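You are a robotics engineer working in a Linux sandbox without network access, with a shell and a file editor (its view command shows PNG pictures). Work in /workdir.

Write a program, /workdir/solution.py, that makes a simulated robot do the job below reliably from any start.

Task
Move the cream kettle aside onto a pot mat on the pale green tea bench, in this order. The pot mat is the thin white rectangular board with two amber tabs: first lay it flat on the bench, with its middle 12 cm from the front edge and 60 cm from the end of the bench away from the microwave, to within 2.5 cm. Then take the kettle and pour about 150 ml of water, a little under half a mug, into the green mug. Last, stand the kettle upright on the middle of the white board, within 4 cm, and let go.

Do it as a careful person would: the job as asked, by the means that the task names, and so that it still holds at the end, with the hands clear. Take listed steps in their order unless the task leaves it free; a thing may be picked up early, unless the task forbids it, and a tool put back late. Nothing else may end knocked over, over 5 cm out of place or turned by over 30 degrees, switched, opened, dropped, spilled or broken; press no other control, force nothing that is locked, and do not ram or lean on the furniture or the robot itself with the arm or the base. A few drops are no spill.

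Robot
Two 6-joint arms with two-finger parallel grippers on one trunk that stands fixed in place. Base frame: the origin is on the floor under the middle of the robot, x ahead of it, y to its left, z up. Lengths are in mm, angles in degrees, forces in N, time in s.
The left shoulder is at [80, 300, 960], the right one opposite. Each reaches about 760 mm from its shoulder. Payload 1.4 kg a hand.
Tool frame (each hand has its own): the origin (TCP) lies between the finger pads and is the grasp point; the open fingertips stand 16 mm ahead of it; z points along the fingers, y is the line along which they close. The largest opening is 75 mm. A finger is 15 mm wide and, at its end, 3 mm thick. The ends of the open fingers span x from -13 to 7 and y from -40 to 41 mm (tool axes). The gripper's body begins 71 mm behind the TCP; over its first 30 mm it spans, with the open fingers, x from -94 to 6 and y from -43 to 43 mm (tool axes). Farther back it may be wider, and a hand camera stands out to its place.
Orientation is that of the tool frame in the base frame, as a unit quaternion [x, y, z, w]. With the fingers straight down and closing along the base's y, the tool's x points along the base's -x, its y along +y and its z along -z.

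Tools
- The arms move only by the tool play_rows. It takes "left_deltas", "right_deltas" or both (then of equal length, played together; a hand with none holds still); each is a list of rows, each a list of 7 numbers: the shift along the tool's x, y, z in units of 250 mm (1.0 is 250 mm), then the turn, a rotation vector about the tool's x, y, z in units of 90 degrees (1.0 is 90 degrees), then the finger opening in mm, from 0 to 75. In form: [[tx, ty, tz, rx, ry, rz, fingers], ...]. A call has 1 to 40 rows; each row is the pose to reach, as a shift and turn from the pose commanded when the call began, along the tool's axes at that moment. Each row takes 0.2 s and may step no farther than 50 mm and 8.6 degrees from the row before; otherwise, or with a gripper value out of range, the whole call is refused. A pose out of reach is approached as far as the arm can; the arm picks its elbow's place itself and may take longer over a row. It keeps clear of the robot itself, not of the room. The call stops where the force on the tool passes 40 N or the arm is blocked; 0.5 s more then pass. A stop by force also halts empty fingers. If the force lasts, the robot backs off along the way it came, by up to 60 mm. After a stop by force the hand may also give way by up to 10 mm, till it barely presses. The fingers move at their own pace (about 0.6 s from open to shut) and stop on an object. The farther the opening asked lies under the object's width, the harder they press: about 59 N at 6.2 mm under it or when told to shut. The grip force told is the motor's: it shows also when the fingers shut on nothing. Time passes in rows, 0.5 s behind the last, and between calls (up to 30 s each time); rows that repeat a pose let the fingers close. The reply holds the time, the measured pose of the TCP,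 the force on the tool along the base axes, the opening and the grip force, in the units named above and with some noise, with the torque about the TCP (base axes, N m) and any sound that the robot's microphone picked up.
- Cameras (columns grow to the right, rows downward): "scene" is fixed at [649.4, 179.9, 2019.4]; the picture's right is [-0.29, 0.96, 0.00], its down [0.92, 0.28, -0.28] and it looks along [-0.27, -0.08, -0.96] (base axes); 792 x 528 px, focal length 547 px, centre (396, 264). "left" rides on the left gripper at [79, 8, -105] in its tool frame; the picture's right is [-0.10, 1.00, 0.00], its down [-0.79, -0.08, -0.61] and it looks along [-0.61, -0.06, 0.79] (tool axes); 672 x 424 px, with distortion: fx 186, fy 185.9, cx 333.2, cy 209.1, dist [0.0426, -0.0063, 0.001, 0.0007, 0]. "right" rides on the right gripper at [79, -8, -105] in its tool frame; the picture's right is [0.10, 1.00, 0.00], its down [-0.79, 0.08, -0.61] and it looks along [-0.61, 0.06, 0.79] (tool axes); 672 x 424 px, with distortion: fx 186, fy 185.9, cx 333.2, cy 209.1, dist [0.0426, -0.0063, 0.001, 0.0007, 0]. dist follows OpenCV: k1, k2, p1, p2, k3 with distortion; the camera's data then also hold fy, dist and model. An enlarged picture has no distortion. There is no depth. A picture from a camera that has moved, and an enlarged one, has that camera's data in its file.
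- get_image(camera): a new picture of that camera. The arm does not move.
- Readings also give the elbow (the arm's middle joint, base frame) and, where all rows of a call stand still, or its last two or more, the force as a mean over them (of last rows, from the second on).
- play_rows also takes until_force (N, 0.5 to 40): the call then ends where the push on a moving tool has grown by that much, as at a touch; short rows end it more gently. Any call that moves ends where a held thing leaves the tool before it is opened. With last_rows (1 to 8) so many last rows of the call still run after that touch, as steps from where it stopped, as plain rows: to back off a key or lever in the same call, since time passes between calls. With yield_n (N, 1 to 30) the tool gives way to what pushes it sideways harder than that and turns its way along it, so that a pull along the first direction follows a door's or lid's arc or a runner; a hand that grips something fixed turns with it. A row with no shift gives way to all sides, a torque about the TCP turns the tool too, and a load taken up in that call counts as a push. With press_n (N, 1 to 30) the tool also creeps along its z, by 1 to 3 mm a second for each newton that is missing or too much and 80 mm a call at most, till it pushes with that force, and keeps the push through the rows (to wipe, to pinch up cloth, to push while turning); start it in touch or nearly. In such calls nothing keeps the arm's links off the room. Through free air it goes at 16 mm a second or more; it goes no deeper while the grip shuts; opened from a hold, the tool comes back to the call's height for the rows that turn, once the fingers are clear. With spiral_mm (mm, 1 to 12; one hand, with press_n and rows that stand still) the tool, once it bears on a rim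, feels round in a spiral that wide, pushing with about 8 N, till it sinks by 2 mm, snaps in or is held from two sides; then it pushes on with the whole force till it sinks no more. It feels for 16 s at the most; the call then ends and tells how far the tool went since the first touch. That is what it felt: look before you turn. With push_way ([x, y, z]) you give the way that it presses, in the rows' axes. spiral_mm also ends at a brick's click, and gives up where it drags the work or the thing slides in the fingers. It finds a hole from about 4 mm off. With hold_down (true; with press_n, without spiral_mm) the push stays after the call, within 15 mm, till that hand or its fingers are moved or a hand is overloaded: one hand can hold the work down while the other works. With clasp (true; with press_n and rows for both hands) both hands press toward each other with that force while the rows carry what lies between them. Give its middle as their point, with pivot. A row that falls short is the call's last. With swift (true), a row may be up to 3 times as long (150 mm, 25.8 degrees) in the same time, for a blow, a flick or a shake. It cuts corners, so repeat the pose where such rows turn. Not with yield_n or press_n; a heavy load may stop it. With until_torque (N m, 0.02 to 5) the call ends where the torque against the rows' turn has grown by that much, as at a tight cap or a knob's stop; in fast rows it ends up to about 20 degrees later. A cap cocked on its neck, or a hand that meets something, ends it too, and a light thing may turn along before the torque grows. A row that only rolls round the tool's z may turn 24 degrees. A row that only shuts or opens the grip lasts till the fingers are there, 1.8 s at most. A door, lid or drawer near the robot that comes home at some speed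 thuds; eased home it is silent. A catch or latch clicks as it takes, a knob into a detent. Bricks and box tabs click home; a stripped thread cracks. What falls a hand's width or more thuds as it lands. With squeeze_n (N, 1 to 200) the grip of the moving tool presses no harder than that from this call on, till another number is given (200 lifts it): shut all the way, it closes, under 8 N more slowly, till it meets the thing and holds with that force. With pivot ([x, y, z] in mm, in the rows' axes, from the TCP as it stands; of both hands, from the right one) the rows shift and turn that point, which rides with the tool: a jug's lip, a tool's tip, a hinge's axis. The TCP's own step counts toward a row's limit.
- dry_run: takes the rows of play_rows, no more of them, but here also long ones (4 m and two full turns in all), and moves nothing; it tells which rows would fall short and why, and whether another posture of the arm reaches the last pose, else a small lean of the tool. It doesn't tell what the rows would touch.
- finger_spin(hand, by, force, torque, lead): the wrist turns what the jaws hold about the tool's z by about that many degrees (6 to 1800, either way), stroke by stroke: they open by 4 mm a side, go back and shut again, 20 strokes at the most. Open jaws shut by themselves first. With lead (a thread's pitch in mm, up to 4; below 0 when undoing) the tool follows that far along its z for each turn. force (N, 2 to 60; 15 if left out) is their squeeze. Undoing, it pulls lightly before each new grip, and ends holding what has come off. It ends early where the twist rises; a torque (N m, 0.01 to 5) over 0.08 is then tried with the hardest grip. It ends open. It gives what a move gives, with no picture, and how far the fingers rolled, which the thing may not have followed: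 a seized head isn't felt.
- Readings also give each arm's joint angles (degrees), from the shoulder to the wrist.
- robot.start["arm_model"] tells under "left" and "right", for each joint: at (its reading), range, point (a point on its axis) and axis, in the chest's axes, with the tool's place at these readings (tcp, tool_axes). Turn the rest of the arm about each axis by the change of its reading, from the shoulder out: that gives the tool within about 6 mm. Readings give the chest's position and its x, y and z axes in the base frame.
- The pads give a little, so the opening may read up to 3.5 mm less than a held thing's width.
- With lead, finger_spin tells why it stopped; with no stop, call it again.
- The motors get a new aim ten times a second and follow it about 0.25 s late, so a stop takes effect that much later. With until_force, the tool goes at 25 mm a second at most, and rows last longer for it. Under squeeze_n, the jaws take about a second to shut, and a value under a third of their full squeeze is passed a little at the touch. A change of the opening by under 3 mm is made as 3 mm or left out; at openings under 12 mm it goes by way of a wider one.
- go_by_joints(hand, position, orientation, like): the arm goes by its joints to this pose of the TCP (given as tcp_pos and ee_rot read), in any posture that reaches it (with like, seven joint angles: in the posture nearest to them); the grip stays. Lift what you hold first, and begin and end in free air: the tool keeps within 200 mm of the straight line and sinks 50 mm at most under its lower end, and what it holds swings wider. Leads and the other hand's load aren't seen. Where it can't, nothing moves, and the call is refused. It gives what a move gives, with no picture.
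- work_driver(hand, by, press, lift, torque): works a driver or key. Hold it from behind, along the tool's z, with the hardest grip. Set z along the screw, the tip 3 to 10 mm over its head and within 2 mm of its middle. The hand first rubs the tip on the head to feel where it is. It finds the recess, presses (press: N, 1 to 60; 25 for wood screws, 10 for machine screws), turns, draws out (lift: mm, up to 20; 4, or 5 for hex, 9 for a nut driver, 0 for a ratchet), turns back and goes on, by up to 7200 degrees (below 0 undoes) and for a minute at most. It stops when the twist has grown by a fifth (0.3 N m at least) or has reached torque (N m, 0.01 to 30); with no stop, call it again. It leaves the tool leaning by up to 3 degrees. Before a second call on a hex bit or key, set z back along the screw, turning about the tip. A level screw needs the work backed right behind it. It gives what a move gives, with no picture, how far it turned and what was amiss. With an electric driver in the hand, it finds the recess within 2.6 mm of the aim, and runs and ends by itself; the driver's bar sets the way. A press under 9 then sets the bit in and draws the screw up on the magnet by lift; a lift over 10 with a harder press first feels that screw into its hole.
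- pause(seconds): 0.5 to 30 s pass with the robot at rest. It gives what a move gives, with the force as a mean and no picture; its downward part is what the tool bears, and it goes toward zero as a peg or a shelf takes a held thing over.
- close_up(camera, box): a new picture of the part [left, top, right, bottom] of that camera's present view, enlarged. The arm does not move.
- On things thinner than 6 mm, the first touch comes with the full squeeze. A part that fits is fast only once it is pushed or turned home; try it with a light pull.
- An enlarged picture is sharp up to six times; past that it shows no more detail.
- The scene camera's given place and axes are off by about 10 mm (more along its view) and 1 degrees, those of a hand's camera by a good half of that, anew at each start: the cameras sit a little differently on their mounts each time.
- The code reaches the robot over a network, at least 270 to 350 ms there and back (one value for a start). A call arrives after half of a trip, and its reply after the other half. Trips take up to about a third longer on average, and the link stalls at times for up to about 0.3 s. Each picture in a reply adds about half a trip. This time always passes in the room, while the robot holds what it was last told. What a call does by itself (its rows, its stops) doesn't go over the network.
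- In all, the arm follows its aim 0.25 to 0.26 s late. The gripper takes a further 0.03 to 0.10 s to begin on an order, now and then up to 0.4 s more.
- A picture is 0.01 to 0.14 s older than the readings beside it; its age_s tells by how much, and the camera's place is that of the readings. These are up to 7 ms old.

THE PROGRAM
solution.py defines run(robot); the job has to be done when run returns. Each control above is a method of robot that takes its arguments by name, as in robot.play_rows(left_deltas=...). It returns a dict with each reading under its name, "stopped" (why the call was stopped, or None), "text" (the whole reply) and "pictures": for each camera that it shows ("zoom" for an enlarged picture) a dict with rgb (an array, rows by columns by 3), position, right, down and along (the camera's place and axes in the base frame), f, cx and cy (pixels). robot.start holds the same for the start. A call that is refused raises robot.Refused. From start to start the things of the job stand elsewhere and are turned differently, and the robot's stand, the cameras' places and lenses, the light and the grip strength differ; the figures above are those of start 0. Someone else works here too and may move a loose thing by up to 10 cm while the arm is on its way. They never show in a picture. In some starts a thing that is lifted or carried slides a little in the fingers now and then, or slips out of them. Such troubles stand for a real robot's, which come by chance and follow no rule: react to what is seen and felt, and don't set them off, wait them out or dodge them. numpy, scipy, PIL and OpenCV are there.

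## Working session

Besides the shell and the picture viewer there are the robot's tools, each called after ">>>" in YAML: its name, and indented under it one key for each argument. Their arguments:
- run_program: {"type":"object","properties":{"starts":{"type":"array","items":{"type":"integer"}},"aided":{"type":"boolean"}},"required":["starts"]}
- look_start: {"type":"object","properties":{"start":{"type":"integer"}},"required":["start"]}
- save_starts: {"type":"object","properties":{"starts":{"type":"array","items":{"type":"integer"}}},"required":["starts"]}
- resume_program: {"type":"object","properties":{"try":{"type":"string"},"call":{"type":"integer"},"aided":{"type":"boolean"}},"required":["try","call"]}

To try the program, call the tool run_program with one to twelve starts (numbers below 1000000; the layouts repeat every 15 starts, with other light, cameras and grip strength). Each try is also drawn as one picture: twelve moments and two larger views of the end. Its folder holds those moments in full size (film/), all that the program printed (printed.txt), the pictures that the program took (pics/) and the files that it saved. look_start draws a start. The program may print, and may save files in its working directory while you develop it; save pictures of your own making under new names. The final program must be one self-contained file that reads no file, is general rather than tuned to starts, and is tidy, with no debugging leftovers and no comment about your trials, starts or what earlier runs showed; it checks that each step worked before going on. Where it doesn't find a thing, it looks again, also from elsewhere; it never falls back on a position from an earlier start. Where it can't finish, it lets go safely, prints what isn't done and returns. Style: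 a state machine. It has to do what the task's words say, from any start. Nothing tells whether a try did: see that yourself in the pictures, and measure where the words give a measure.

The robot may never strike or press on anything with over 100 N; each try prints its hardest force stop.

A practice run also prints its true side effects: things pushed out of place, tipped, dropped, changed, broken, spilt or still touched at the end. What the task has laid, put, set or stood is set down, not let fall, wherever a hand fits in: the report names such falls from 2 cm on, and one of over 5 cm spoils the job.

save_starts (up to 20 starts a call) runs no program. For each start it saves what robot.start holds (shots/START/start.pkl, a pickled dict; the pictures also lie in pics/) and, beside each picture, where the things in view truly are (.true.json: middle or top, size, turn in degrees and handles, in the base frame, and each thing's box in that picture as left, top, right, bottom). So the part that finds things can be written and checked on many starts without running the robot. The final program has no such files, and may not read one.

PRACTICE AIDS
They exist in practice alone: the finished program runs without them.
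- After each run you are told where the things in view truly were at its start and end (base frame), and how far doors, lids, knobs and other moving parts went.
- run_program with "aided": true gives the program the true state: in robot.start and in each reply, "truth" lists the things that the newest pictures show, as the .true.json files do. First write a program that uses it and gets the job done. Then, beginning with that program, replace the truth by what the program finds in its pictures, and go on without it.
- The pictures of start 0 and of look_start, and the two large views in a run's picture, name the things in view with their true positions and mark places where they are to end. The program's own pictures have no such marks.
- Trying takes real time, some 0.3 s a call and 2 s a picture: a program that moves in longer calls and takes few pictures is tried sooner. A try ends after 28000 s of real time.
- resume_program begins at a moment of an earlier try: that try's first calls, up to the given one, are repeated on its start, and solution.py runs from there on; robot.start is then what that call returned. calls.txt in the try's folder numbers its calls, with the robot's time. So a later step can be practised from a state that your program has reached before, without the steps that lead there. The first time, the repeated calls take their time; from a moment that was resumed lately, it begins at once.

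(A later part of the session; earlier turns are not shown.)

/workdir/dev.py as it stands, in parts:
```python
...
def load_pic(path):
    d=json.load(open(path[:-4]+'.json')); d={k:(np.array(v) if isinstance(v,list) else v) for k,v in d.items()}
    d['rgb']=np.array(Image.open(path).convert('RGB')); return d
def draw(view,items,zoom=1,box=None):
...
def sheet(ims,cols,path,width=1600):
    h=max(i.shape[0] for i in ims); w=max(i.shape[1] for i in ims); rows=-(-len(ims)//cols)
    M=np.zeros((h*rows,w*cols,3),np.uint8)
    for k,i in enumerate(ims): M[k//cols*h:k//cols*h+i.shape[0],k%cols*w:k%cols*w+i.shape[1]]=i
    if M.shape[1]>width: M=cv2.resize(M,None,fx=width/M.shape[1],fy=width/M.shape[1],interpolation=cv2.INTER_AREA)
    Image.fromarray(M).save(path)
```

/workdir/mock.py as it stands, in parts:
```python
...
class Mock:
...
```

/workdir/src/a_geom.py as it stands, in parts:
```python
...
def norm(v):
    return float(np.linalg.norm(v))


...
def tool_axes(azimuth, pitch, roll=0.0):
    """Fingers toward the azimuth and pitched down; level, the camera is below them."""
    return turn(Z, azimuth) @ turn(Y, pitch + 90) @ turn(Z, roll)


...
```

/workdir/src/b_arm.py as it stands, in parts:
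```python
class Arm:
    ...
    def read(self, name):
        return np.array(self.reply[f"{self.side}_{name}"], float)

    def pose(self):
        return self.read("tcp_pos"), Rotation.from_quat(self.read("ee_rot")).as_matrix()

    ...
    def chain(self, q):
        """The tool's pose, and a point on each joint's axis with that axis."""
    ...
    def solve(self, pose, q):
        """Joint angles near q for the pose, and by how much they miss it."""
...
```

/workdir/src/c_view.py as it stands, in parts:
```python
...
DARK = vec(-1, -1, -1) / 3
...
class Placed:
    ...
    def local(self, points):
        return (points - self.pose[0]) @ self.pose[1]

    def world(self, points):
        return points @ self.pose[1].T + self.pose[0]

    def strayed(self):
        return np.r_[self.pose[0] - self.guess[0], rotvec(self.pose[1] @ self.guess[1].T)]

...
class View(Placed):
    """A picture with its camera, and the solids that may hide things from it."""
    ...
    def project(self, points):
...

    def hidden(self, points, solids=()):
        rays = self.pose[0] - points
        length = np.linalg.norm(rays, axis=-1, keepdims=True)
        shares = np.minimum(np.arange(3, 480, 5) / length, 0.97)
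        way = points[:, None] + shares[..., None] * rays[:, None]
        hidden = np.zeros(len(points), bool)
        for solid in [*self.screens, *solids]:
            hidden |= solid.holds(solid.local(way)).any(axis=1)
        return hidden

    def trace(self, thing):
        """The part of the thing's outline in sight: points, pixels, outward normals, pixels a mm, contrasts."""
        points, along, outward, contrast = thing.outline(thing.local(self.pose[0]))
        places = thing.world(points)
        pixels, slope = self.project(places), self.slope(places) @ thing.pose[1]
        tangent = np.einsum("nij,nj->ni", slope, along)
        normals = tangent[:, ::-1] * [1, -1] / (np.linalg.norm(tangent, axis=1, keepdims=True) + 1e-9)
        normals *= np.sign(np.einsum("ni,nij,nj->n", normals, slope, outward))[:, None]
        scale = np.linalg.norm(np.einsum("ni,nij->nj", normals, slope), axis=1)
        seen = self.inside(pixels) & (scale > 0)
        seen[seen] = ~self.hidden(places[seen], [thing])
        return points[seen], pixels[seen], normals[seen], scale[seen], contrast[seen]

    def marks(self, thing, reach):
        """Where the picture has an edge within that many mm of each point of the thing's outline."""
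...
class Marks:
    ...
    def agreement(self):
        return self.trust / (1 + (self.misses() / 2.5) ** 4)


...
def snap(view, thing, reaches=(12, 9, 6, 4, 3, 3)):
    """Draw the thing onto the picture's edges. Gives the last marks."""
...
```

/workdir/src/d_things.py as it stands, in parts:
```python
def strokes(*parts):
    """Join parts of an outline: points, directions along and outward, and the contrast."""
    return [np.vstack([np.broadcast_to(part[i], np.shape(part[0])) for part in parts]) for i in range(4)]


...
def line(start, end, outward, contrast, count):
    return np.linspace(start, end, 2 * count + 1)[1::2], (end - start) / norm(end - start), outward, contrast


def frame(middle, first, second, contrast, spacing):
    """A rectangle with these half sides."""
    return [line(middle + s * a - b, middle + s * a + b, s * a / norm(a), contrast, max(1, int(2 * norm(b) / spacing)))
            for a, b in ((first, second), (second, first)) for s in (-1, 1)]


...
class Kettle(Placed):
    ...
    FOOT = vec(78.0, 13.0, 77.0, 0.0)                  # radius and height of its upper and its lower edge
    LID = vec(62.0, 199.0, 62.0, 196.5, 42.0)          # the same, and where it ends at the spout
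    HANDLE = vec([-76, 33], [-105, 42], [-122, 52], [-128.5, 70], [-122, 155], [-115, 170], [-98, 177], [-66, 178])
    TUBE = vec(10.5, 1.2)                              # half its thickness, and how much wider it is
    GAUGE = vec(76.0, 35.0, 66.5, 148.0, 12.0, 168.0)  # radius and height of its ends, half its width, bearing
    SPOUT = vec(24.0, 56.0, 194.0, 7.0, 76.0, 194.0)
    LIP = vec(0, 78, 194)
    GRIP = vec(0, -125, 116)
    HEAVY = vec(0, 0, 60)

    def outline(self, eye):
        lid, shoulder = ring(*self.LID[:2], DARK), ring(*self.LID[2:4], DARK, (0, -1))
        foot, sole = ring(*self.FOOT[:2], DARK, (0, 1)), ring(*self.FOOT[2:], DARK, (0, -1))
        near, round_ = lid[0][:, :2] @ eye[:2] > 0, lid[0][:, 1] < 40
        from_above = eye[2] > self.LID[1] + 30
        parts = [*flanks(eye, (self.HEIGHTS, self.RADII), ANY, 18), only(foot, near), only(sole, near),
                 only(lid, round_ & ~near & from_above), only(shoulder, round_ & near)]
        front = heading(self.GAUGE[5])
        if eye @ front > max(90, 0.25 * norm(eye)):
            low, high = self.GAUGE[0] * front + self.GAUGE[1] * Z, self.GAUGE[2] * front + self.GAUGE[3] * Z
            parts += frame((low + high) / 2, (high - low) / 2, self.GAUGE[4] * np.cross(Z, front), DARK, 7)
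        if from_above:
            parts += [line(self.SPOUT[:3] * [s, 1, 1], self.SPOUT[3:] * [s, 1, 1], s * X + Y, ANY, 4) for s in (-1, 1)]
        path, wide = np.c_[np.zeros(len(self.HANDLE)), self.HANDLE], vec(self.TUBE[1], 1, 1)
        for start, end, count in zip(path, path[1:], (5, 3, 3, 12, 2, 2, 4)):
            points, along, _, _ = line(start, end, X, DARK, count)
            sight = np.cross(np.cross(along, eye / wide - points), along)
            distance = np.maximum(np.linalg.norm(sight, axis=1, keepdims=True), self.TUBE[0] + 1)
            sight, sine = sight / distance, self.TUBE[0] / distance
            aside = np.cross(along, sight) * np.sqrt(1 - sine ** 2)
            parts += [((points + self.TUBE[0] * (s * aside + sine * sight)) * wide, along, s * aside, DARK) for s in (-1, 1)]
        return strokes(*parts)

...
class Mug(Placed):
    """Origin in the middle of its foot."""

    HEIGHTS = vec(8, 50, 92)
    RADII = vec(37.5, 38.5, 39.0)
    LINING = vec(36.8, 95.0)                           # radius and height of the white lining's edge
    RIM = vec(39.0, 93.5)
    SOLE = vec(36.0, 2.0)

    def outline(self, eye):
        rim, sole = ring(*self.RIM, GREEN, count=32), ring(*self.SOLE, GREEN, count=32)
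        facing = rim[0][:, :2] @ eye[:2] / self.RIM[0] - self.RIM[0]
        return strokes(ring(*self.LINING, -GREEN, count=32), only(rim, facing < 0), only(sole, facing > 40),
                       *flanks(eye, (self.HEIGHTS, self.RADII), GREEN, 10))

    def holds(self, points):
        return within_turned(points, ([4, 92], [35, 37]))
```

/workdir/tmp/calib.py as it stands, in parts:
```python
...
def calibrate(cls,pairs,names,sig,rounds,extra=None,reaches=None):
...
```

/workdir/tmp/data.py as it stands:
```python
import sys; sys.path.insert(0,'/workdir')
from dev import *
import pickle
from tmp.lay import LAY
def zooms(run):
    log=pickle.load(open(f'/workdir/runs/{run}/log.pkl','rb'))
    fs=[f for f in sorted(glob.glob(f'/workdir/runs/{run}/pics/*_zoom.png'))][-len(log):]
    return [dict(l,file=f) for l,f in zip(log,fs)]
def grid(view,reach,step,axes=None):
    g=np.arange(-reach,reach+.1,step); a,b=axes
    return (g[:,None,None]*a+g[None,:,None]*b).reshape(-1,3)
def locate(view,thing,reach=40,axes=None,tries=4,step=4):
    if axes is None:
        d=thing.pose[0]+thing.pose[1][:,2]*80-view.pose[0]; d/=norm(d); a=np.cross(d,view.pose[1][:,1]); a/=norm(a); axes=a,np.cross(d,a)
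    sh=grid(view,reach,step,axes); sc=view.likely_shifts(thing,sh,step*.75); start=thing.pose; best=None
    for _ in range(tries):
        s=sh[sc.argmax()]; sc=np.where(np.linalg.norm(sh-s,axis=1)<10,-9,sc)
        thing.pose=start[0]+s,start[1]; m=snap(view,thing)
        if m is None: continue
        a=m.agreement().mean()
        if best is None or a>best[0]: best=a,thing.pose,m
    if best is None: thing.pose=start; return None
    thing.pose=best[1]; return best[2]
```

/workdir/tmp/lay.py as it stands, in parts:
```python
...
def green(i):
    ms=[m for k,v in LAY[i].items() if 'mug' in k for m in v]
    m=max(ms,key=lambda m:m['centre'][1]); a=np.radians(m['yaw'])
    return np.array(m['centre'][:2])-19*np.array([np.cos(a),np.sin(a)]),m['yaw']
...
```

View /workdir/tmp/m.png

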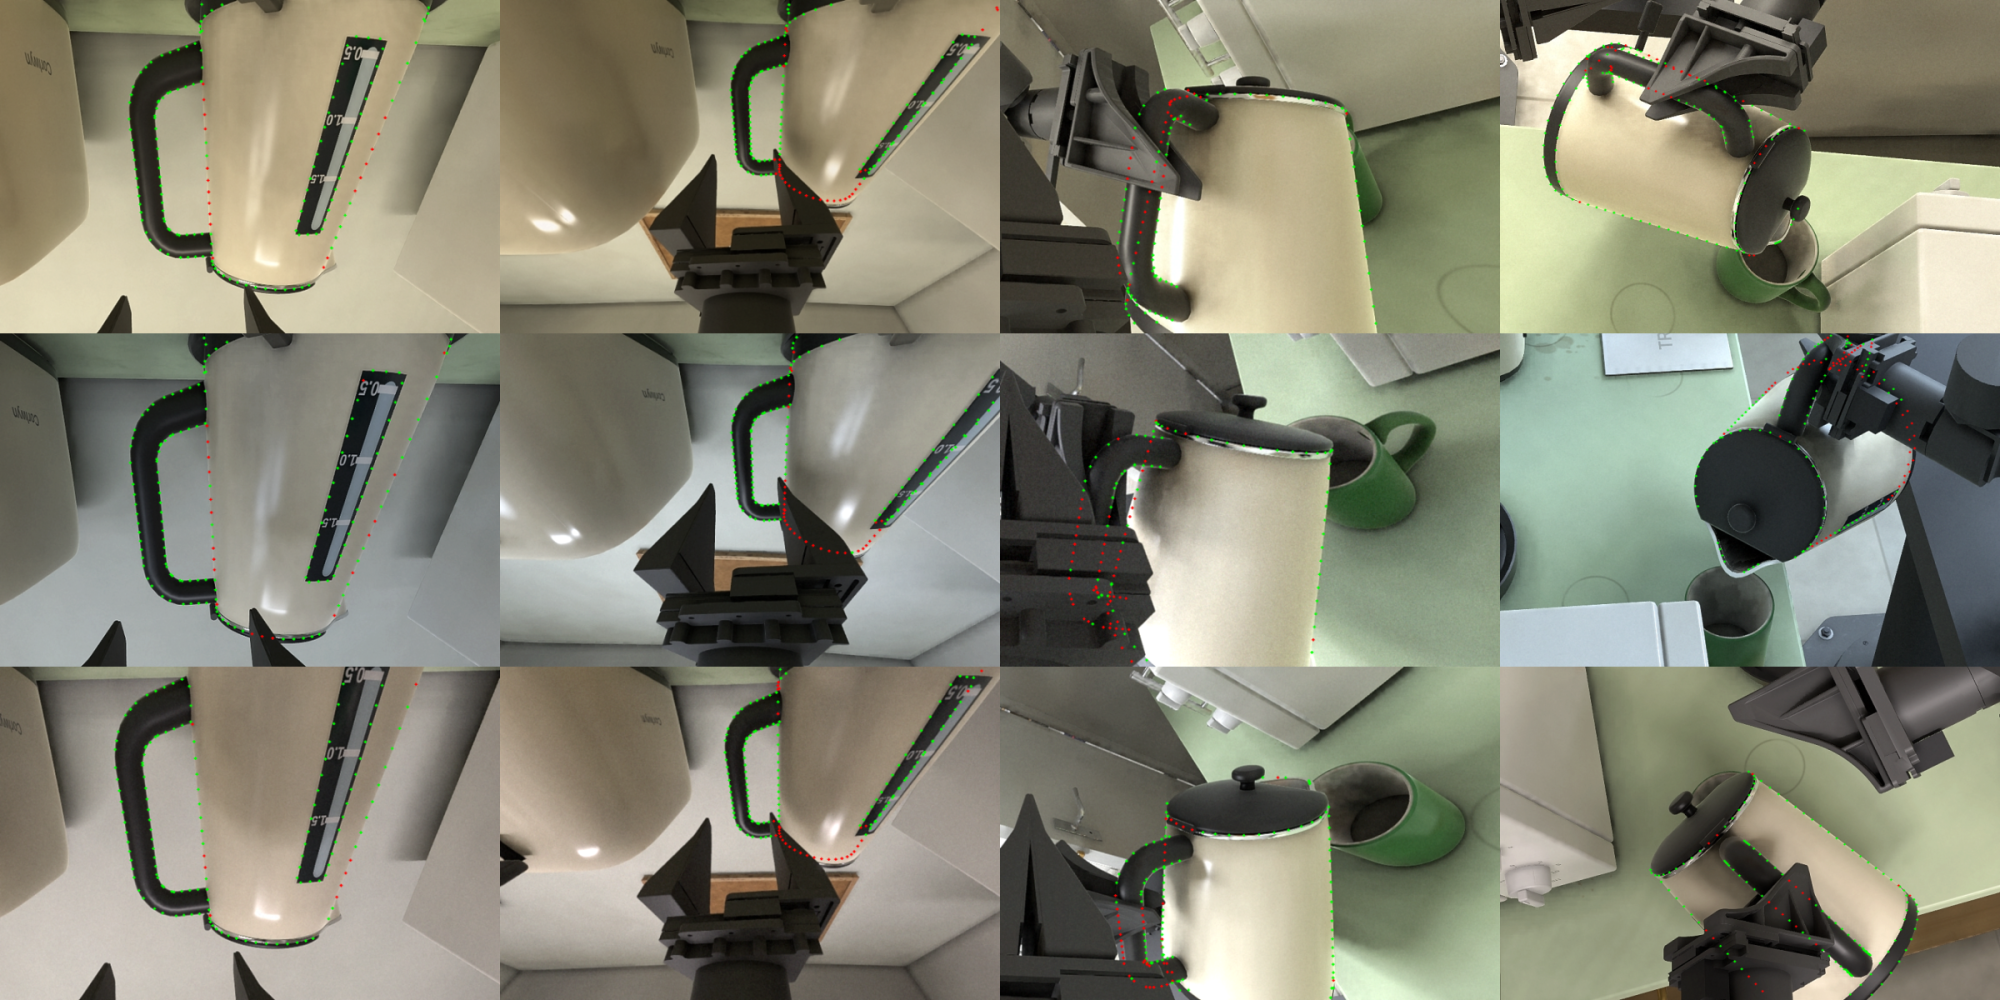

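```bash
cd /workdir && cat > tmp/t4.py <<'EOF'
from data import *
from tmp.lay import green
import mock
for i in range(15):
    T=LAY[i]; by=T['tea bench'][0]['top'][1]; m,yaw=green(i); mat=T['place mat blank'][0]
    s=pickle.load(open(f'/workdir/shots/{i}/start.pkl','rb')); c=s['pictures']['scene']
    tl=[o for k,v in T.items() if 'toaster' in k and 'lever' in k for o in v]
    print(i,'by',by,'mug',(m-[0,by]).round(),yaw,'mat',np.array(mat['centre'][:2])-[0,by],mat['yaw'],'lever',[np.array(o['centre'])-[0,by,0] for o in tl],'cam',np.array(c['position']).round(),round(c['f']),'L',np.array(s['left_tcp_pos']).round(),'R',np.array(s['right_tcp_pos']).round())
A=Arm(mock.Mock(0),'right')
for z in (1130,1160,1200,1240):
  for p in (80,90):
    q,e=A.solve((vec(410,-280,z),tool_axes(0,p)),A.q); print(z,p,q,round(e,1))
print(A.limits.T)
EOF
cd tmp && python3 t4.py
```

```text
0 by 200.0 mug [433. 162.] 84.0 mat [ 381. -396.] -90.0 lever [] cam [ 649.  180. 2019.] 547 L [ 306.  300. 1033.] R [ 241. -464. 1034.]
1 by 250.0 mug [462. 194.] 50.0 mat [ 446. -285.] -90.0 lever [] cam [ 760.  135. 2076.] 684 L [ 305.  300. 1033.] R [ 237. -463. 1035.]
2 by 200.0 mug [404. 153.] 23.0 mat [ 417. -326.] -90.0 lever [] cam [ 540.  973. 1937.] 725 L [ 306.  300. 1033.] R [ 237. -463. 1035.]
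3 by 100.0 mug [469. 144.] -6.0 mat [ 436. -295.] -90.0 lever [] cam [  80.  112. 2290.] 725 L [ 303.  303. 1032.] R [ 238. -461. 1034.]
4 by 100.0 mug [399. 113.] 9.0 mat [ 389. -340.] -90.0 lever [] cam [ 483. -216. 2009.] 553 L [ 306.  298. 1033.] R [ 238. -463. 1035.]
5 by 150.0 mug [469. 168.] 135.0 mat [ 455. -401.] -90.0 lever [] cam [ 536.   89. 2051.] 482 L [ 305.  302. 1033.] R [ 236. -464. 1035.]
6 by 100.0 mug [500. 159.] 175.0 mat [ 424. -321.] -90.0 lever [] cam [ 350.  -20. 2004.] 502 L [ 306.  303. 1034.] R [ 238. -462. 1034.]
7 by 200.0 mug [414. 106.] -102.0 mat [ 386. -329.] -90.0 lever [] cam [ 524. -201. 2016.] 615 L [ 305.  302. 1033.] R [ 237. -463. 1034.]
8 by 150.0 mug [484.  50.] -109.0 mat [ 509. -292.] -90.0 lever [] cam [ 212. -127. 1977.] 666 L [ 306.  300. 1033.] R [ 237. -463. 1035.]
9 by 100.0 mug [410. 187.] 119.0 mat [ 388. -315.] -90.0 lever [] cam [ 471.   30. 2036.] 528 L [ 307.  300. 1033.] R [ 237. -461. 1034.]
10 by 200.0 mug [467. 117.] 75.0 mat [ 500. -313.] -90.0 lever [] cam [ 611.  -75. 2058.] 634 L [ 306.  300. 1033.] R [ 236. -463. 1035.]
11 by 100.0 mug [426.  77.] 7.0 mat [ 419. -280.] -90.0 lever [] cam [ 565.   48. 1996.] 472 L [ 306.  300. 1032.] R [ 238. -462. 1034.]
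12 by 100.0 mug [431.  82.] 108.0 mat [ 383. -230.] -90.0 lever [] cam [ 187. -302. 1930.] 674 L [ 306.  300. 1033.] R [ 240. -465. 1034.]
13 by 100.0 mug [460. 121.] 135.0 mat [ 472. -337.] -90.0 lever [] cam [ 154.    0. 1959.] 662 L [ 305.  302. 1033.] R [ 236. -462. 1035.]
14 by 150.0 mug [486. 172.] -66.0 mat [ 395. -361.] -90.0 lever [] cam [ 588. -310. 1992.] 554 L [ 306.  300. 1033.] R [ 237. -462. 1034.]
1130 80 [ 3.2 48.2 18.  87.  90.5  3.1] 165.2
1130 90 [ 2.9 59.1 18.  87.  90.   2.9] 225.8
1160 80 [ 3.2 52.9 18.  87.  90.5  3.1] 205.4
1160 90 [ 2.9 61.6 18.  87.  90.   2.9] 263.5
1200 80 [ 3.1 57.1 18.  87.  90.5  3.1] 262.5
1200 90 [ 2.9 64.2 18.  87.  90.   2.9] 313.9
1240 80 [ 3.1 60.1 18.  87.  90.6  3. ] 317.9
1240 90 [ 2.8 66.2 18.  87.  90.1  2.8] 363.2
[[-147.  -87.   18.  -87.    3. -117.]
 [ 172.  117.  174.   87.  177.  117.]]
```

```bash
cd /workdir && cat > tmp/t5.py <<'EOF'
from data import *
ims=[]
for i in range(12):
    v=View(load_pic(f'/workdir/shots/{i}/pics/000_left.png'),(10,1))
    s=pickle.load(open(f'/workdir/shots/{i}/start.pkl','rb'))
    p=np.array(s['left_tcp_pos']); R=Rotation.from_quat(s['left_ee_rot']).as_matrix()
    im=draw(v,[],2,(170,160,500,340))
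    for sy in (-1,1):
        for z in (16,0,-20,-40,-60):
            q=v.project((p+R@vec(7,sy*37.5,z))[None])[0]; cv2.circle(im,tuple(((q-[170,160]+.5)*2).round().astype(int)),2,(255,0,0),-1)
    print(i,R.T@(v.pose[0]-p),(R.T@v.pose[1][:,2]).round(3).tolist(),v.focal,v.centre,v.lens.tolist())
    ims.append(im)
sheet(ims,3,'/workdir/tmp/m.png',2000)
EOF
cd tmp && python3 t5.py
```

```text
0 [  80.4    8.3 -104.1] [-0.608, -0.063, 0.791] [186.  185.9] [332.7 208.6] [0.0426, -0.0063, 0.001, 0.0007, 0.0]
1 [  78.2    8.6 -103.8] [-0.609, -0.06, 0.791] [186.  185.9] [332.7 208.6] [0.0426, -0.0063, 0.001, 0.0007, 0.0]
2 [  79.3    6.6 -103.9] [-0.609, -0.061, 0.791] [186.  185.9] [332.7 208.6] [0.0426, -0.0063, 0.001, 0.0007, 0.0]
3 [  80.2    7.4 -104.2] [-0.609, -0.058, 0.791] [186.  185.9] [332.7 208.6] [0.0426, -0.0063, 0.001, 0.0007, 0.0]
4 [  78.2    7.9 -104. ] [-0.609, -0.059, 0.791] [186.  185.9] [332.7 208.6] [0.0426, -0.0063, 0.001, 0.0007, 0.0]
5 [  78.7    6.4 -103.9] [-0.609, -0.061, 0.791] [186.  185.9] [332.7 208.6] [0.0426, -0.0063, 0.001, 0.0007, 0.0]
6 [  78.7    7.1 -104.2] [-0.608, -0.061, 0.792] [186.  185.9] [332.7 208.6] [0.0426, -0.0063, 0.001, 0.0007, 0.0]
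7 [  80.9    6.8 -102.8] [-0.608, -0.059, 0.791] [186.  185.9] [332.7 208.6] [0.0426, -0.0063, 0.001, 0.0007, 0.0]
8 [  80.1    8.8 -103.8] [-0.61, -0.058, 0.791] [186.  185.9] [332.7 208.6] [0.0426, -0.0063, 0.001, 0.0007, 0.0]
9 [  78.3    8.8 -103.8] [-0.608, -0.059, 0.792] [186.  185.9] [332.7 208.6] [0.0426, -0.0063, 0.001, 0.0007, 0.0]
10 [  78.2    7.1 -103.7] [-0.61, -0.061, 0.79] [186.  185.9] [332.7 208.6] [0.0426, -0.0063, 0.001, 0.0007, 0.0]
11 [  78.7    6.7 -104. ] [-0.608, -0.061, 0.792] [186.  185.9] [332.7 208.6] [0.0426, -0.0063, 0.001, 0.0007, 0.0]
```

View /workdir/tmp/m.png

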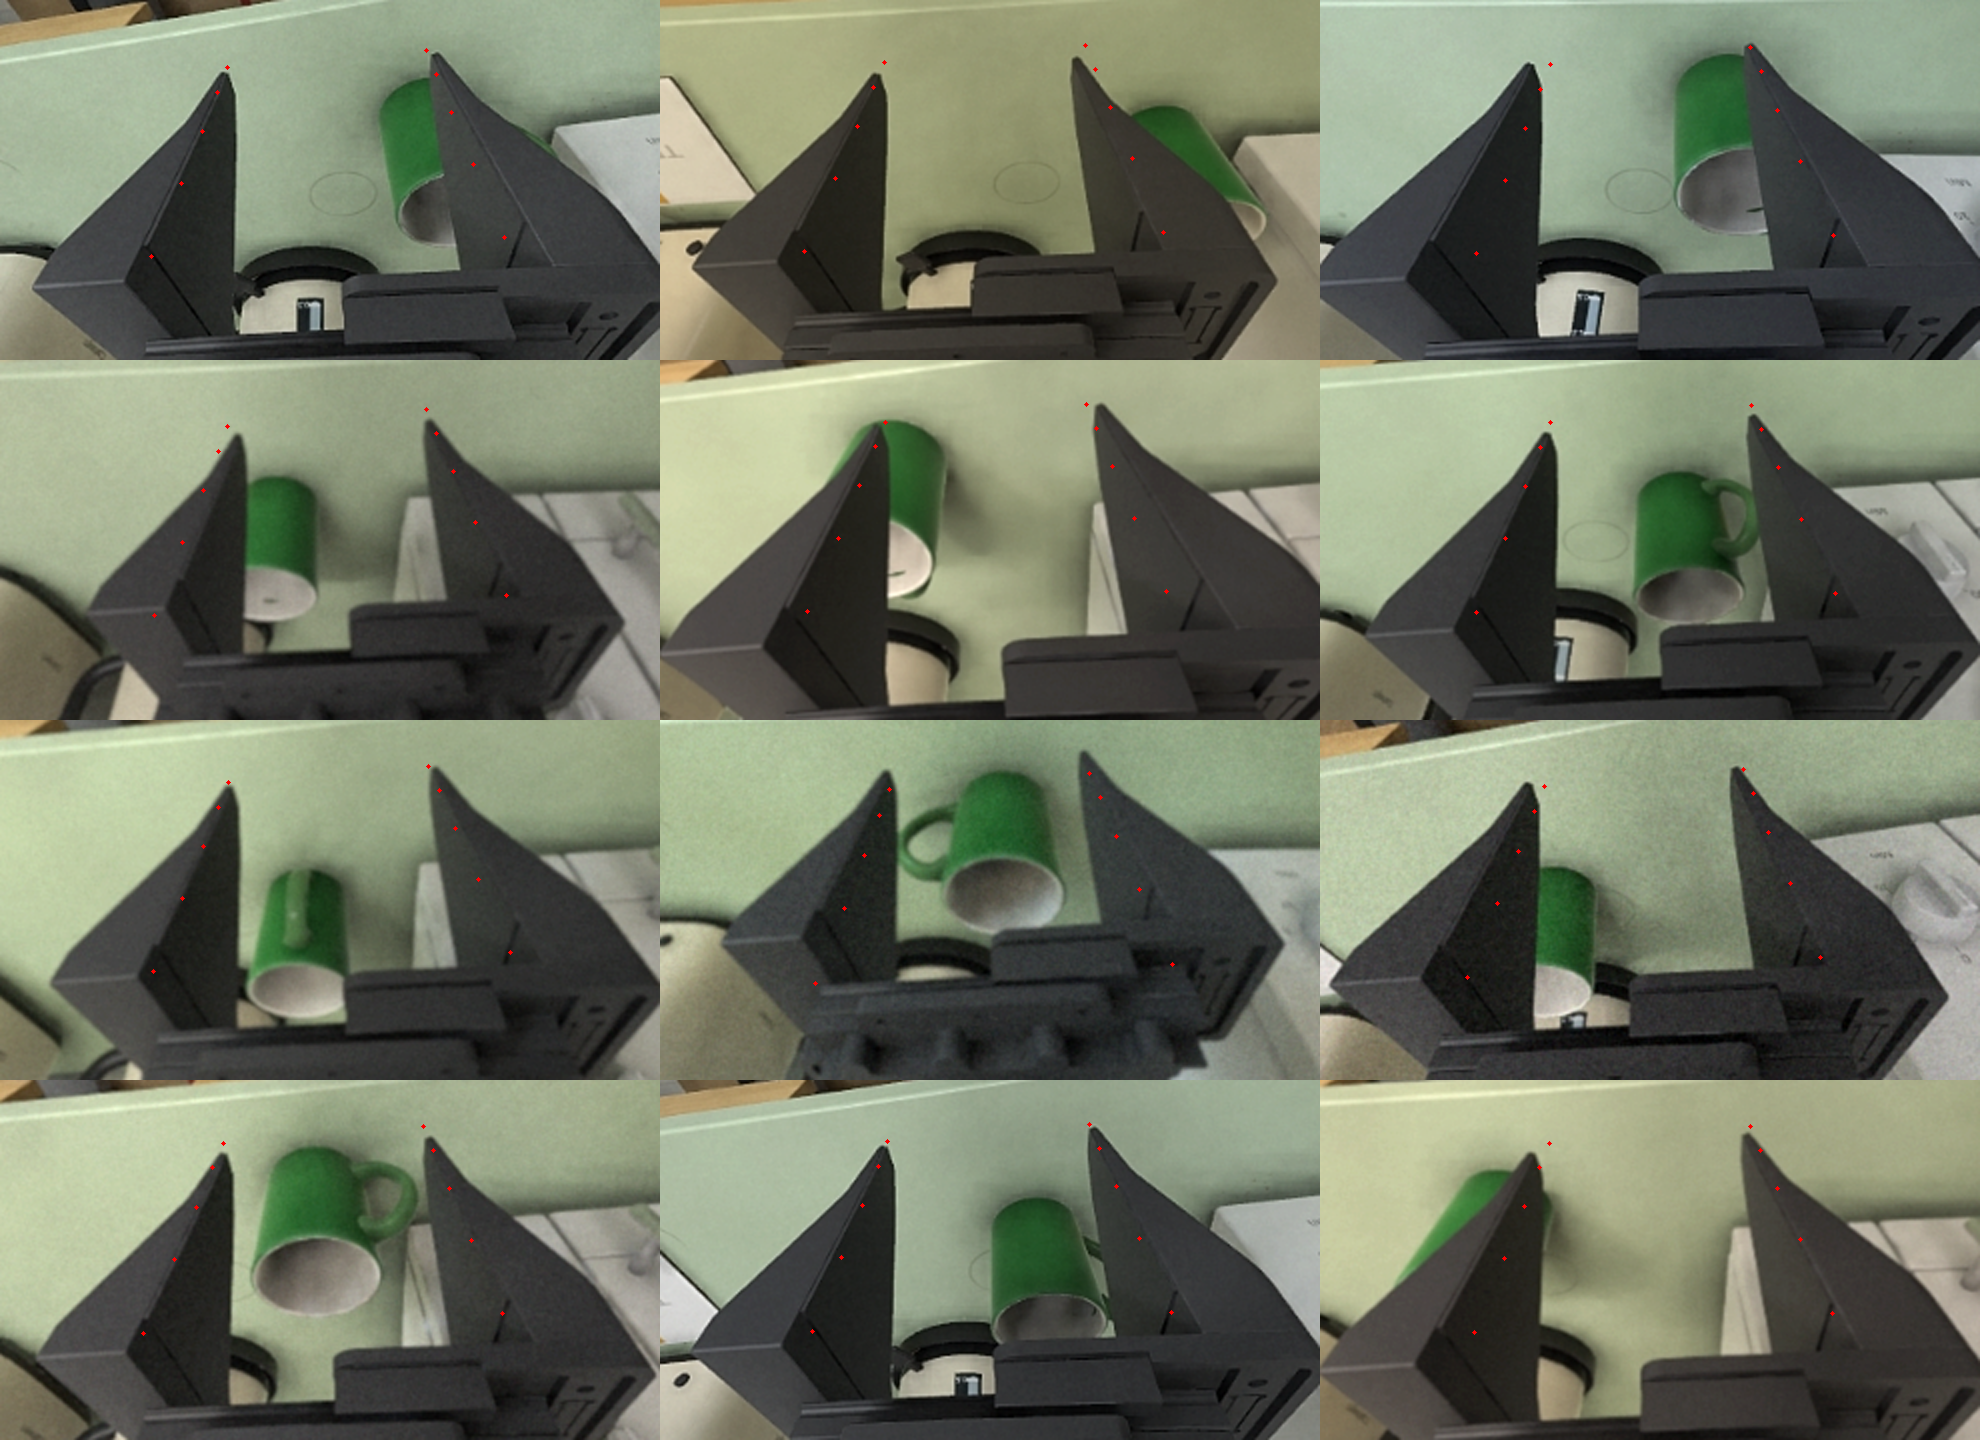

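```bash
cd /workdir && python3 - <<'EOF'
s=open('src/d_things.py').read()
import re
s=re.sub(r"    RADII = vec\(76.0, 69.0, 61.0\).*?    LIP =",'''    RADII = vec(78.0, 69.0, 59.0)
    FOOT = vec(78.0, 14.5, 78.0, 0.5)                  # radius and height of its upper and its lower edge
    LID = vec(59.2, 197.0, 58.7, 195.0)                # the same for the lid
    HANDLE = vec([-76, 34], [-108.5, 42.7], [-121.7, 51.8], [-128, 67], [-122.8, 156.6], [-115, 171.3], [-99, 180], [-66, 177])
    TUBE = vec(11.25)
    GAUGE = vec(77.3, 33.2, 64.4, 143.5, 11.9, 165.0)  # radius and height of its ends, half its width, bearing
    SPOUT = vec(21.8, 55.3, 196.0, 8.0, 76.0, 193.0)
    LIP =''',s,flags=re.S)
s=s.replace("path, wide = np.c_[np.zeros(len(self.HANDLE)), self.HANDLE], vec(self.TUBE[1], 1, 1)","path = np.c_[np.zeros(len(self.HANDLE)), self.HANDLE]")
s=s.replace("eye / wide - points","eye - points").replace("((points + self.TUBE[0] * (s * aside + sine * sight)) * wide, along","(points + self.TUBE * (s * aside + sine * sight), along").replace("self.TUBE[0]","self.TUBE")
s=s.replace("    HEAVY = vec(0, 0, 60)\n","    HEAVY = vec(0, 0, 60)\n    MIDDLE = vec(0, 0, 100)\n").replace("    SOLE = vec(36.0, 2.0)\n","    SOLE = vec(36.0, 2.0)\n    MIDDLE = vec(0, 0, 50)\n")
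s+='''

class Gripper(Placed):
    """In the tool's frame. Its outline is that of the fingers in their own hand's camera."""

    INNER = vec([-12, 14], [-22, -6], [-45, -38])                          # x and z on a finger's inner face
    OUTER = vec([5, 2.5, 13], [7, 6, -12], [7, 17, -42], [7, 32, -65])     # y counted from that face
    MIDDLE = vec(-40, 0, -100)

    def __init__(self, pose, gap):
        super().__init__(pose, np.zeros(6))
        self.gap = float(gap)

    def outline(self, eye):
        parts = []
        for side in (-1, 1):
            inner = np.insert(self.INNER, 1, 0, axis=1)
            for path, outward in ((inner, -Y - X), (self.OUTER, Y + Z)):
                path = (path + self.gap / 2 * Y) * [1, side, 1]
                parts += [line(a, b, outward * [1, side, 1], DARK, 7) for a, b in zip(path, path[1:])]
        return strokes(*parts)

    def holds(self, points):
        x, y, z = points[..., 0], np.abs(points[..., 1]), points[..., 2]
        root = (20 - z) / 88
        fingers = (root > 0) & (root < 1) & (np.abs(y - self.gap / 2 - 17 * root) < 7 + 17 * root) & (x < 12) & (x > -18 - 65 * root)
        body = (z <= -66) & (z > -115) & (y < 50) & (x < 14) & (x > -96)
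        wrist = (z <= -115) & (z > -240) & (np.hypot(x + 42, y) < 40)
        return fingers | body | wrist
'''
open('src/d_things.py','w').write(s)
s=open('src/c_view.py').read()
old=s[s.index("    def hidden("):s.index("    def trace(")]
new='''    def hidden(self, points, thing):
        """Which of the points lie behind the thing itself or behind a screen."""
        hidden = np.zeros(len(points), bool)
        for solid in [*self.screens, *[thing][:not isinstance(thing, Gripper)]]:
            starts = solid.local(points)
            rays = solid.local(self.pose[0]) - starts
            length = np.linalg.norm(rays, axis=1, keepdims=True)
            nearest = ((solid.MIDDLE - starts) * rays).sum(axis=1, keepdims=True) / length
            shares = np.clip(nearest + np.arange(-140, 141, 5), 3, length - 20) / length
            hidden |= solid.holds(starts[:, None] + shares[..., None] * rays[:, None]).any(axis=1)
        return hidden

'''
s=s.replace(old,new).replace("self.hidden(places[seen], [thing])","self.hidden(places[seen], thing)")
open('src/c_view.py','w').write(s)
EOF
cat > tmp/t6.py <<'EOF'
from calib import *
pairs=[]
for i in range(20):
  for side in ('left','right'):
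    v=View(load_pic(f'/workdir/shots/{i}/pics/000_{side}.png'),(10,1))
    s=pickle.load(open(f'/workdir/shots/{i}/start.pkl','rb'))
    R=Rotation.from_quat(s[side+'_ee_rot']).as_matrix(); p=np.array(s[side+'_tcp_pos'])
    G=Gripper((p,R),75); G.doubt=vec(4,4,4,.6,.6,.6); snap(v,G,(8,6,4)); pairs.append((v,G))
def extra():
    O=Gripper.OUTER; return np.r_[(O[:,0]-[5,7,7,7])/1.,(O[0,2]-13)/1,(Gripper.INNER[0,1]-14)/1]
calibrate(Gripper,pairs,['INNER','OUTER'],{'INNER':5,'OUTER':5},16,extra,[6]*4+[4]*4+[2.5])
S=np.array([np.r_[G.strayed()[:3]@G.pose[1],G.strayed()[3:]@G.pose[1]] for v,G in pairs]); print('mean',S.mean(0),'sd',S.std(0),'max',np.abs(S).max(0)); print([float(v.marks(G,3).agreement().mean().round(2)) for v,G in pairs])
ims=[]
for v,G in pairs[:6]:
    im=draw(v,[v.marks(G,3)],1)
    uu,vv=np.meshgrid(np.arange(4,672,8.),np.arange(4,424,8.)); d=np.stack([(uu-333)/186,(vv-209)/186],-1); r=d.copy()
    for _ in range(8): r2=(r**2).sum(-1,keepdims=True); r=d/(1+.0426*r2-.0063*r2*r2)
    P=v.world(np.concatenate([r,np.ones_like(r[...,:1])],-1).reshape(-1,3)*400); v.screens=[G]; h=v.hidden(P,G); v.screens=[]
    for a,b in zip(uu.ravel()[h],vv.ravel()[h]): cv2.circle(im,(int(a),int(b)),1,(90,90,255),-1)
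    ims.append(im[140:,100:570])
sheet(ims,3,'/workdir/tmp/m.png',2000)
EOF
cd tmp && time python3 t6.py
```

```text
agreement 0.801
INNER [[-6.49, 13.82], [-19.61, -1.52], [-43.54, -38.94]]
OUTER [[5.93, 2.92, 13.05], [7.13, 6.42, -11.99], [8.02, 23.89, -57.17], [7.19, 32.94, -56.79]]
mean [ 1.1 -0.7 -0.1 -0.  -0.   0. ] sd [5.  3.2 4.6 0.2 0.1 0.1] max [11.2  8.2 13.   0.5  0.3  0.3]
[0.68, 0.83, 0.84, 0.77, 0.76, 0.8, 0.84, 0.86, 0.83, 0.78, 0.89, 0.8, 0.79, 0.79, 0.77, 0.74, 0.84, 0.85, 0.82, 0.81, 0.8, 0.79, 0.7, 0.8, 0.73, 0.82, 0.87, 0.81, 0.79, 0.82, 0.77, 0.82, 0.79, 0.85, 0.73, 0.85, 0.81, 0.79, 0.76, 0.8]
real	0m7.444s
user	0m12.102s
sys	0m0.331s
```

View /workdir/tmp/m.png

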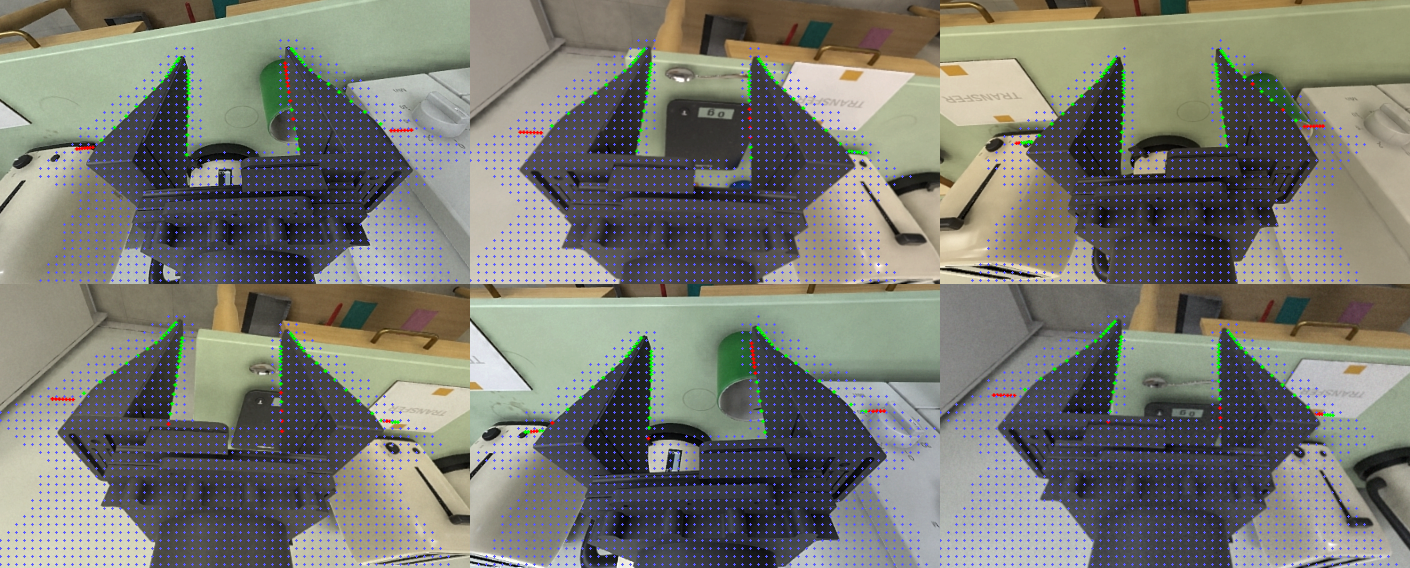

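```bash
cd /workdir && python3 - <<'EOF'
s=open('src/d_things.py').read()
s=s.replace("vec([-12, 14], [-22, -6], [-45, -38])","vec([-6.5, 13.8], [-19.6, -1.5], [-43.5, -39])").replace("vec([5, 2.5, 13], [7, 6, -12], [7, 17, -42], [7, 32, -65])","vec([6, 3, 13], [7, 6.4, -12], [7, 22, -52], [7, 24, -68], [-30, 24, -68])")
s=s.replace("(np.abs(y - self.gap / 2 - 17 * root) < 7 + 17 * root) & (x < 12) & (x > -18 - 65 * root)","(np.abs(y - self.gap / 2 - 13 * root) < 5 + 13 * root) & (x < 10) & (x > -14 - 65 * root)").replace("(y < 50) & (x < 14) & (x > -96)","(y < 45) & (x < 6) & (x > -96)").replace("np.hypot(x + 42, y) < 40","np.hypot(x + 44, y) < 36")
s=s.replace("((inner, -Y - X), (self.OUTER, Y + Z))","((inner, -Y - X), (self.OUTER, Y))")
open('src/d_things.py','w').write(s)
EOF
sed -i 's/(O\[:,0\]-\[5,7,7,7\])/(O[:4,0]-[5,7,7,7])/; s/for v,G in pairs\[:6\]/for v,G in pairs[6:12]/' tmp/t6.py
cat > tmp/t7.py <<'EOF'
from data import *
import mock
A=Arm(mock.Mock(0),'right')
cam=np.array([79,-8,-105.]); cr,cd,ca=np.array([.1,1,0]),np.array([-.79,.08,-.61]),np.array([-.61,.06,.79])
CR=Rotation.from_matrix(np.c_[cr,cd,ca]).as_matrix()
pic=dict(rgb=np.zeros((424,672,3),np.uint8),position=[0,0,0],right=X,down=Y,along=Z,f=186,cx=333,cy=209,dist=[.0426,-.0063,.001,.0007,0])
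v=View(pic,(1,1))
pts=np.array([[330,y,900] for y in range(-660,200,60)]+[[x,y,900] for x in (330,400,470,540,610,680) for y in (-660,-500)]+[[x,y,900] for x in (310,450,560) for y in (-380,-200,-50,100,200)],float)
def ev(q,full=False):
    (a,B),P,_=A.chain(q); v.pose=a+B@cam,B@CR; v.screens=[Gripper((a,B),0)]
    px=v.project(pts); out=np.maximum(0,np.maximum(25-px,px-(v.size-25))).max(1); hid=v.hidden(pts,v.screens[0])
    c=v.pose[0]; low=min(a[2],c[2])
    cost=np.minimum(out/20,3).sum()+hid.sum()*.7+max(0,1170-low)*.1+abs(c[1]+290)*.02+max(0,350-c[0])*.05+max(0,c[0]-470)*.05+np.abs(q-A.q).sum()*.004+abs(c[2]-1280)*.01
    if full: return f'tcp {a} z {B[:,2].round(2).tolist()} cam {c} along {v.pose[1][:,2].round(2).tolist()} out {(out>0).sum()} hid {hid.sum()} {pts[hid].tolist()}'
    return cost
for seed in range(3):
    r=differential_evolution(ev,[(-60,60),(-30,80),(30,150),(-80,80),(15,165),(-110,110)],popsize=10,maxiter=60,seed=seed,polish=False); print(r.x,round(r.fun,1),ev(r.x,True))
print(A.q)
EOF
cd tmp && python3 t6.py; python3 t7.py
```

```text
agreement 0.866
INNER [[-6.29, 13.98], [-18.54, 0.44], [-43.94, -38.71]]
OUTER [[5.63, 2.64, 13.01], [6.1, 6.84, -12.36], [8.19, 21.29, -52.71], [9.52, 20.42, -68.88], [-15.4, 37.36, -56.69]]
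mean [ 1.7 -0.7  0.2  0.  -0.   0. ] sd [5.1 3.1 4.3 0.3 0.2 0.2] max [10.8  8.  10.9  0.8  0.4  0.5]
[0.77, 0.84, 0.85, 0.92, 0.79, 0.89, 0.96, 0.95, 0.81, 0.86, 0.86, 0.87, 0.87, 0.82, 0.85, 0.89, 0.98, 0.88, 0.88, 0.88, 0.94, 0.93, 0.78, 0.85, 0.93, 0.95, 0.93, 0.83, 0.95, 0.96, 0.7, 0.82, 0.79, 0.81, 0.77, 0.79, 0.87, 0.88, 0.89, 0.89]
[-45.6  22.1  43.5  76.2  68.1 -96.9] 12.5 tcp [ 406.  -623.  1171.9] z [0.67, -0.15, -0.73] cam [ 306.6 -680.2 1236.6] along [0.75, 0.44, -0.49] out 0 hid 2 [[560.0, 100.0, 900.0], [560.0, 200.0, 900.0]]
[-24.5  -7.6  74.7  79.7  99.  -62.9] 12.6 tcp [ 303.9 -482.1 1167.4] z [0.43, -0.37, -0.83] cam [ 200.9 -497.4 1248. ] along [0.79, 0.12, -0.61] out 3 hid 0 []
[-32.7  -5.7  88.8  79.   41.9 109.8] 10.5 tcp [ 386.8 -329.9 1169.1] z [0.57, 0.52, -0.64] cam [ 355.  -341.2 1296.3] along [0.23, 0.08, -0.97] out 0 hid 12 [[330.0, -660.0, 900.0], [330.0, -600.0, 900.0], [330.0, -540.0, 900.0], [330.0, -480.0, 900.0], [330.0, -420.0, 900.0], [330.0, -360.0, 900.0], [330.0, -660.0, 900.0], [330.0, -500.0, 900.0], [400.0, -660.0, 900.0], [400.0, -500.0, 900.0], [310.0, -380.0, 900.0], [450.0, -380.0, 900.0]]
[-36.1   1.3  90.7  86.6  89.9 -35.9]
```

View /workdir/tmp/m.png

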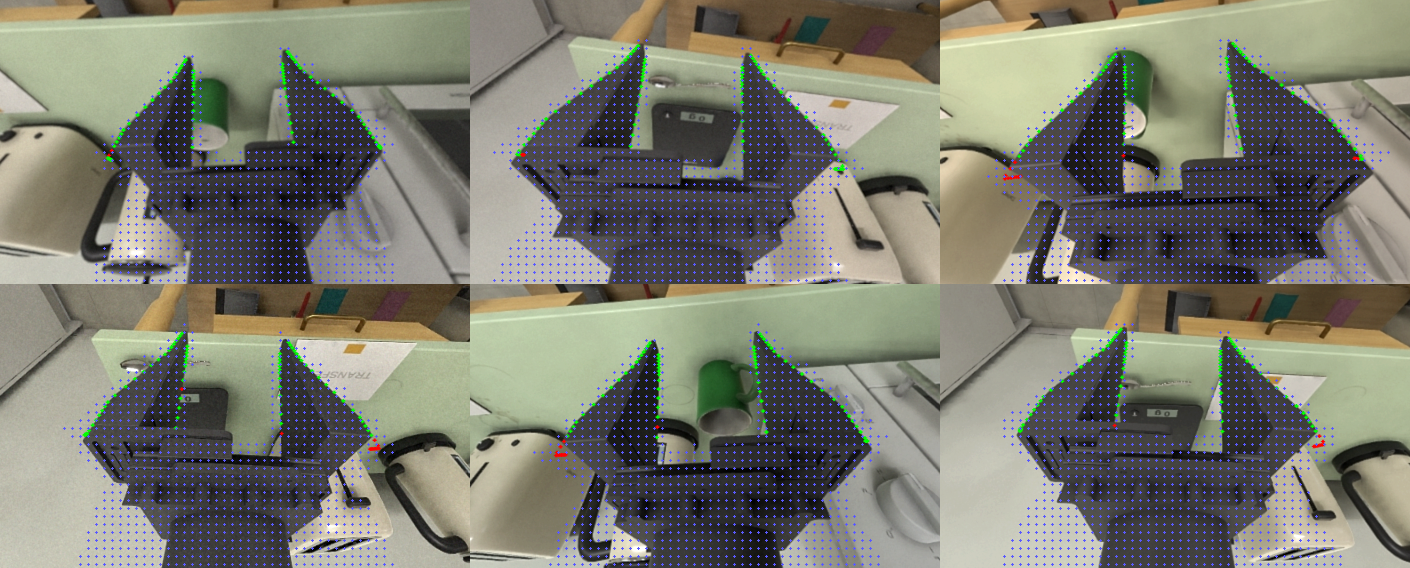

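```bash
cd /workdir && python3 - <<'EOF'
s=open('src/d_things.py').read()
s=s.replace("vec([-6.5, 13.8], [-19.6, -1.5], [-43.5, -39])","vec([-6.3, 14], [-18.5, 0.4], [-44, -38.7])").replace("vec([6, 3, 13], [7, 6.4, -12], [7, 22, -52], [7, 24, -68], [-30, 24, -68])","vec([5.6, 2.6, 13], [6.1, 6.8, -12.4], [8.2, 21.3, -52.7], [9.3, 20.6, -66])")
open('src/d_things.py','w').write(s)
s=open('tmp/t7.py').read()
s=s[:s.index('for seed')].replace("hid.sum()*.7","hid.sum()*1.5").replace("max(0,350-c[0])*.05","max(0,345-c[0])*.03").replace("max(0,1170-low)","max(0,1150-low)")
s+='''for b in ([(-70,10),(-30,80),(30,150),(-80,80),(12,90),(60,112)],[(-10,70),(-30,80),(30,150),(-80,80),(90,168),(-112,-60)],[(-70,70),(-30,80),(30,150),(40,84),(12,168),(-60,60)]):
  for seed in range(2):
    r=differential_evolution(ev,b,popsize=12,maxiter=70,seed=seed,polish=False); print(r.x,round(r.fun,1),ev(r.x,True))
'''
open('tmp/t7.py','w').write(s)
EOF
cd tmp; python3 t7.py
```

```text
[-51.5 -28.  110.6  79.9  39.8 112. ] 9.8 tcp [ 299.6 -354.6 1146.7] z [0.72, 0.33, -0.61] cam [ 264.4 -361.4 1273.3] along [0.26, 0.05, -0.96] out 0 hid 3 [[330.0, -420.0, 900.0], [330.0, -360.0, 900.0], [310.0, -380.0, 900.0]]
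[-50.7 -28.6 110.7  80.   40.5 112. ] 9.8 tcp [ 298.7 -350.2 1146.1] z [0.71, 0.33, -0.62] cam [ 264.  -355.8 1273. ] along [0.25, 0.04, -0.97] out 0 hid 3 [[330.0, -420.0, 900.0], [330.0, -360.0, 900.0], [310.0, -380.0, 900.0]]
[  62.3  -11.3   94.2   79.5  131.5 -110.8] 7.4 tcp [ 310.5 -126.2 1150.4] z [0.69, -0.11, -0.71] cam [ 294.  -122.3 1280.9] along [0.12, -0.03, -0.99] out 1 hid 1 [[330.0, -120.0, 900.0]]
[  61.9   -9.5   92.2   79.9  130.5 -112. ] 7.3 tcp [ 314.3 -119.2 1150. ] z [0.68, -0.11, -0.73] cam [ 300.2 -114.2 1280.8] along [0.1, -0.04, -0.99] out 0 hid 1 [[330.0, -120.0, 900.0]]
[  4.5 -27.   86.9  84.   89.6   6. ] 8.1 tcp [ 247.  -279.5 1150.1] z [0.59, 0.05, -0.81] cam [ 121.4 -290.  1188.1] along [0.96, 0.08, -0.28] out 0 hid 0 []
[  1.1 -27.5  87.4  84.   86.2   6.2] 8.2 tcp [ 245.6 -280.6 1149.5] z [0.59, 0.08, -0.81] cam [ 119.8 -289.6 1187.4] along [0.96, 0.07, -0.28] out 0 hid 0 []
```

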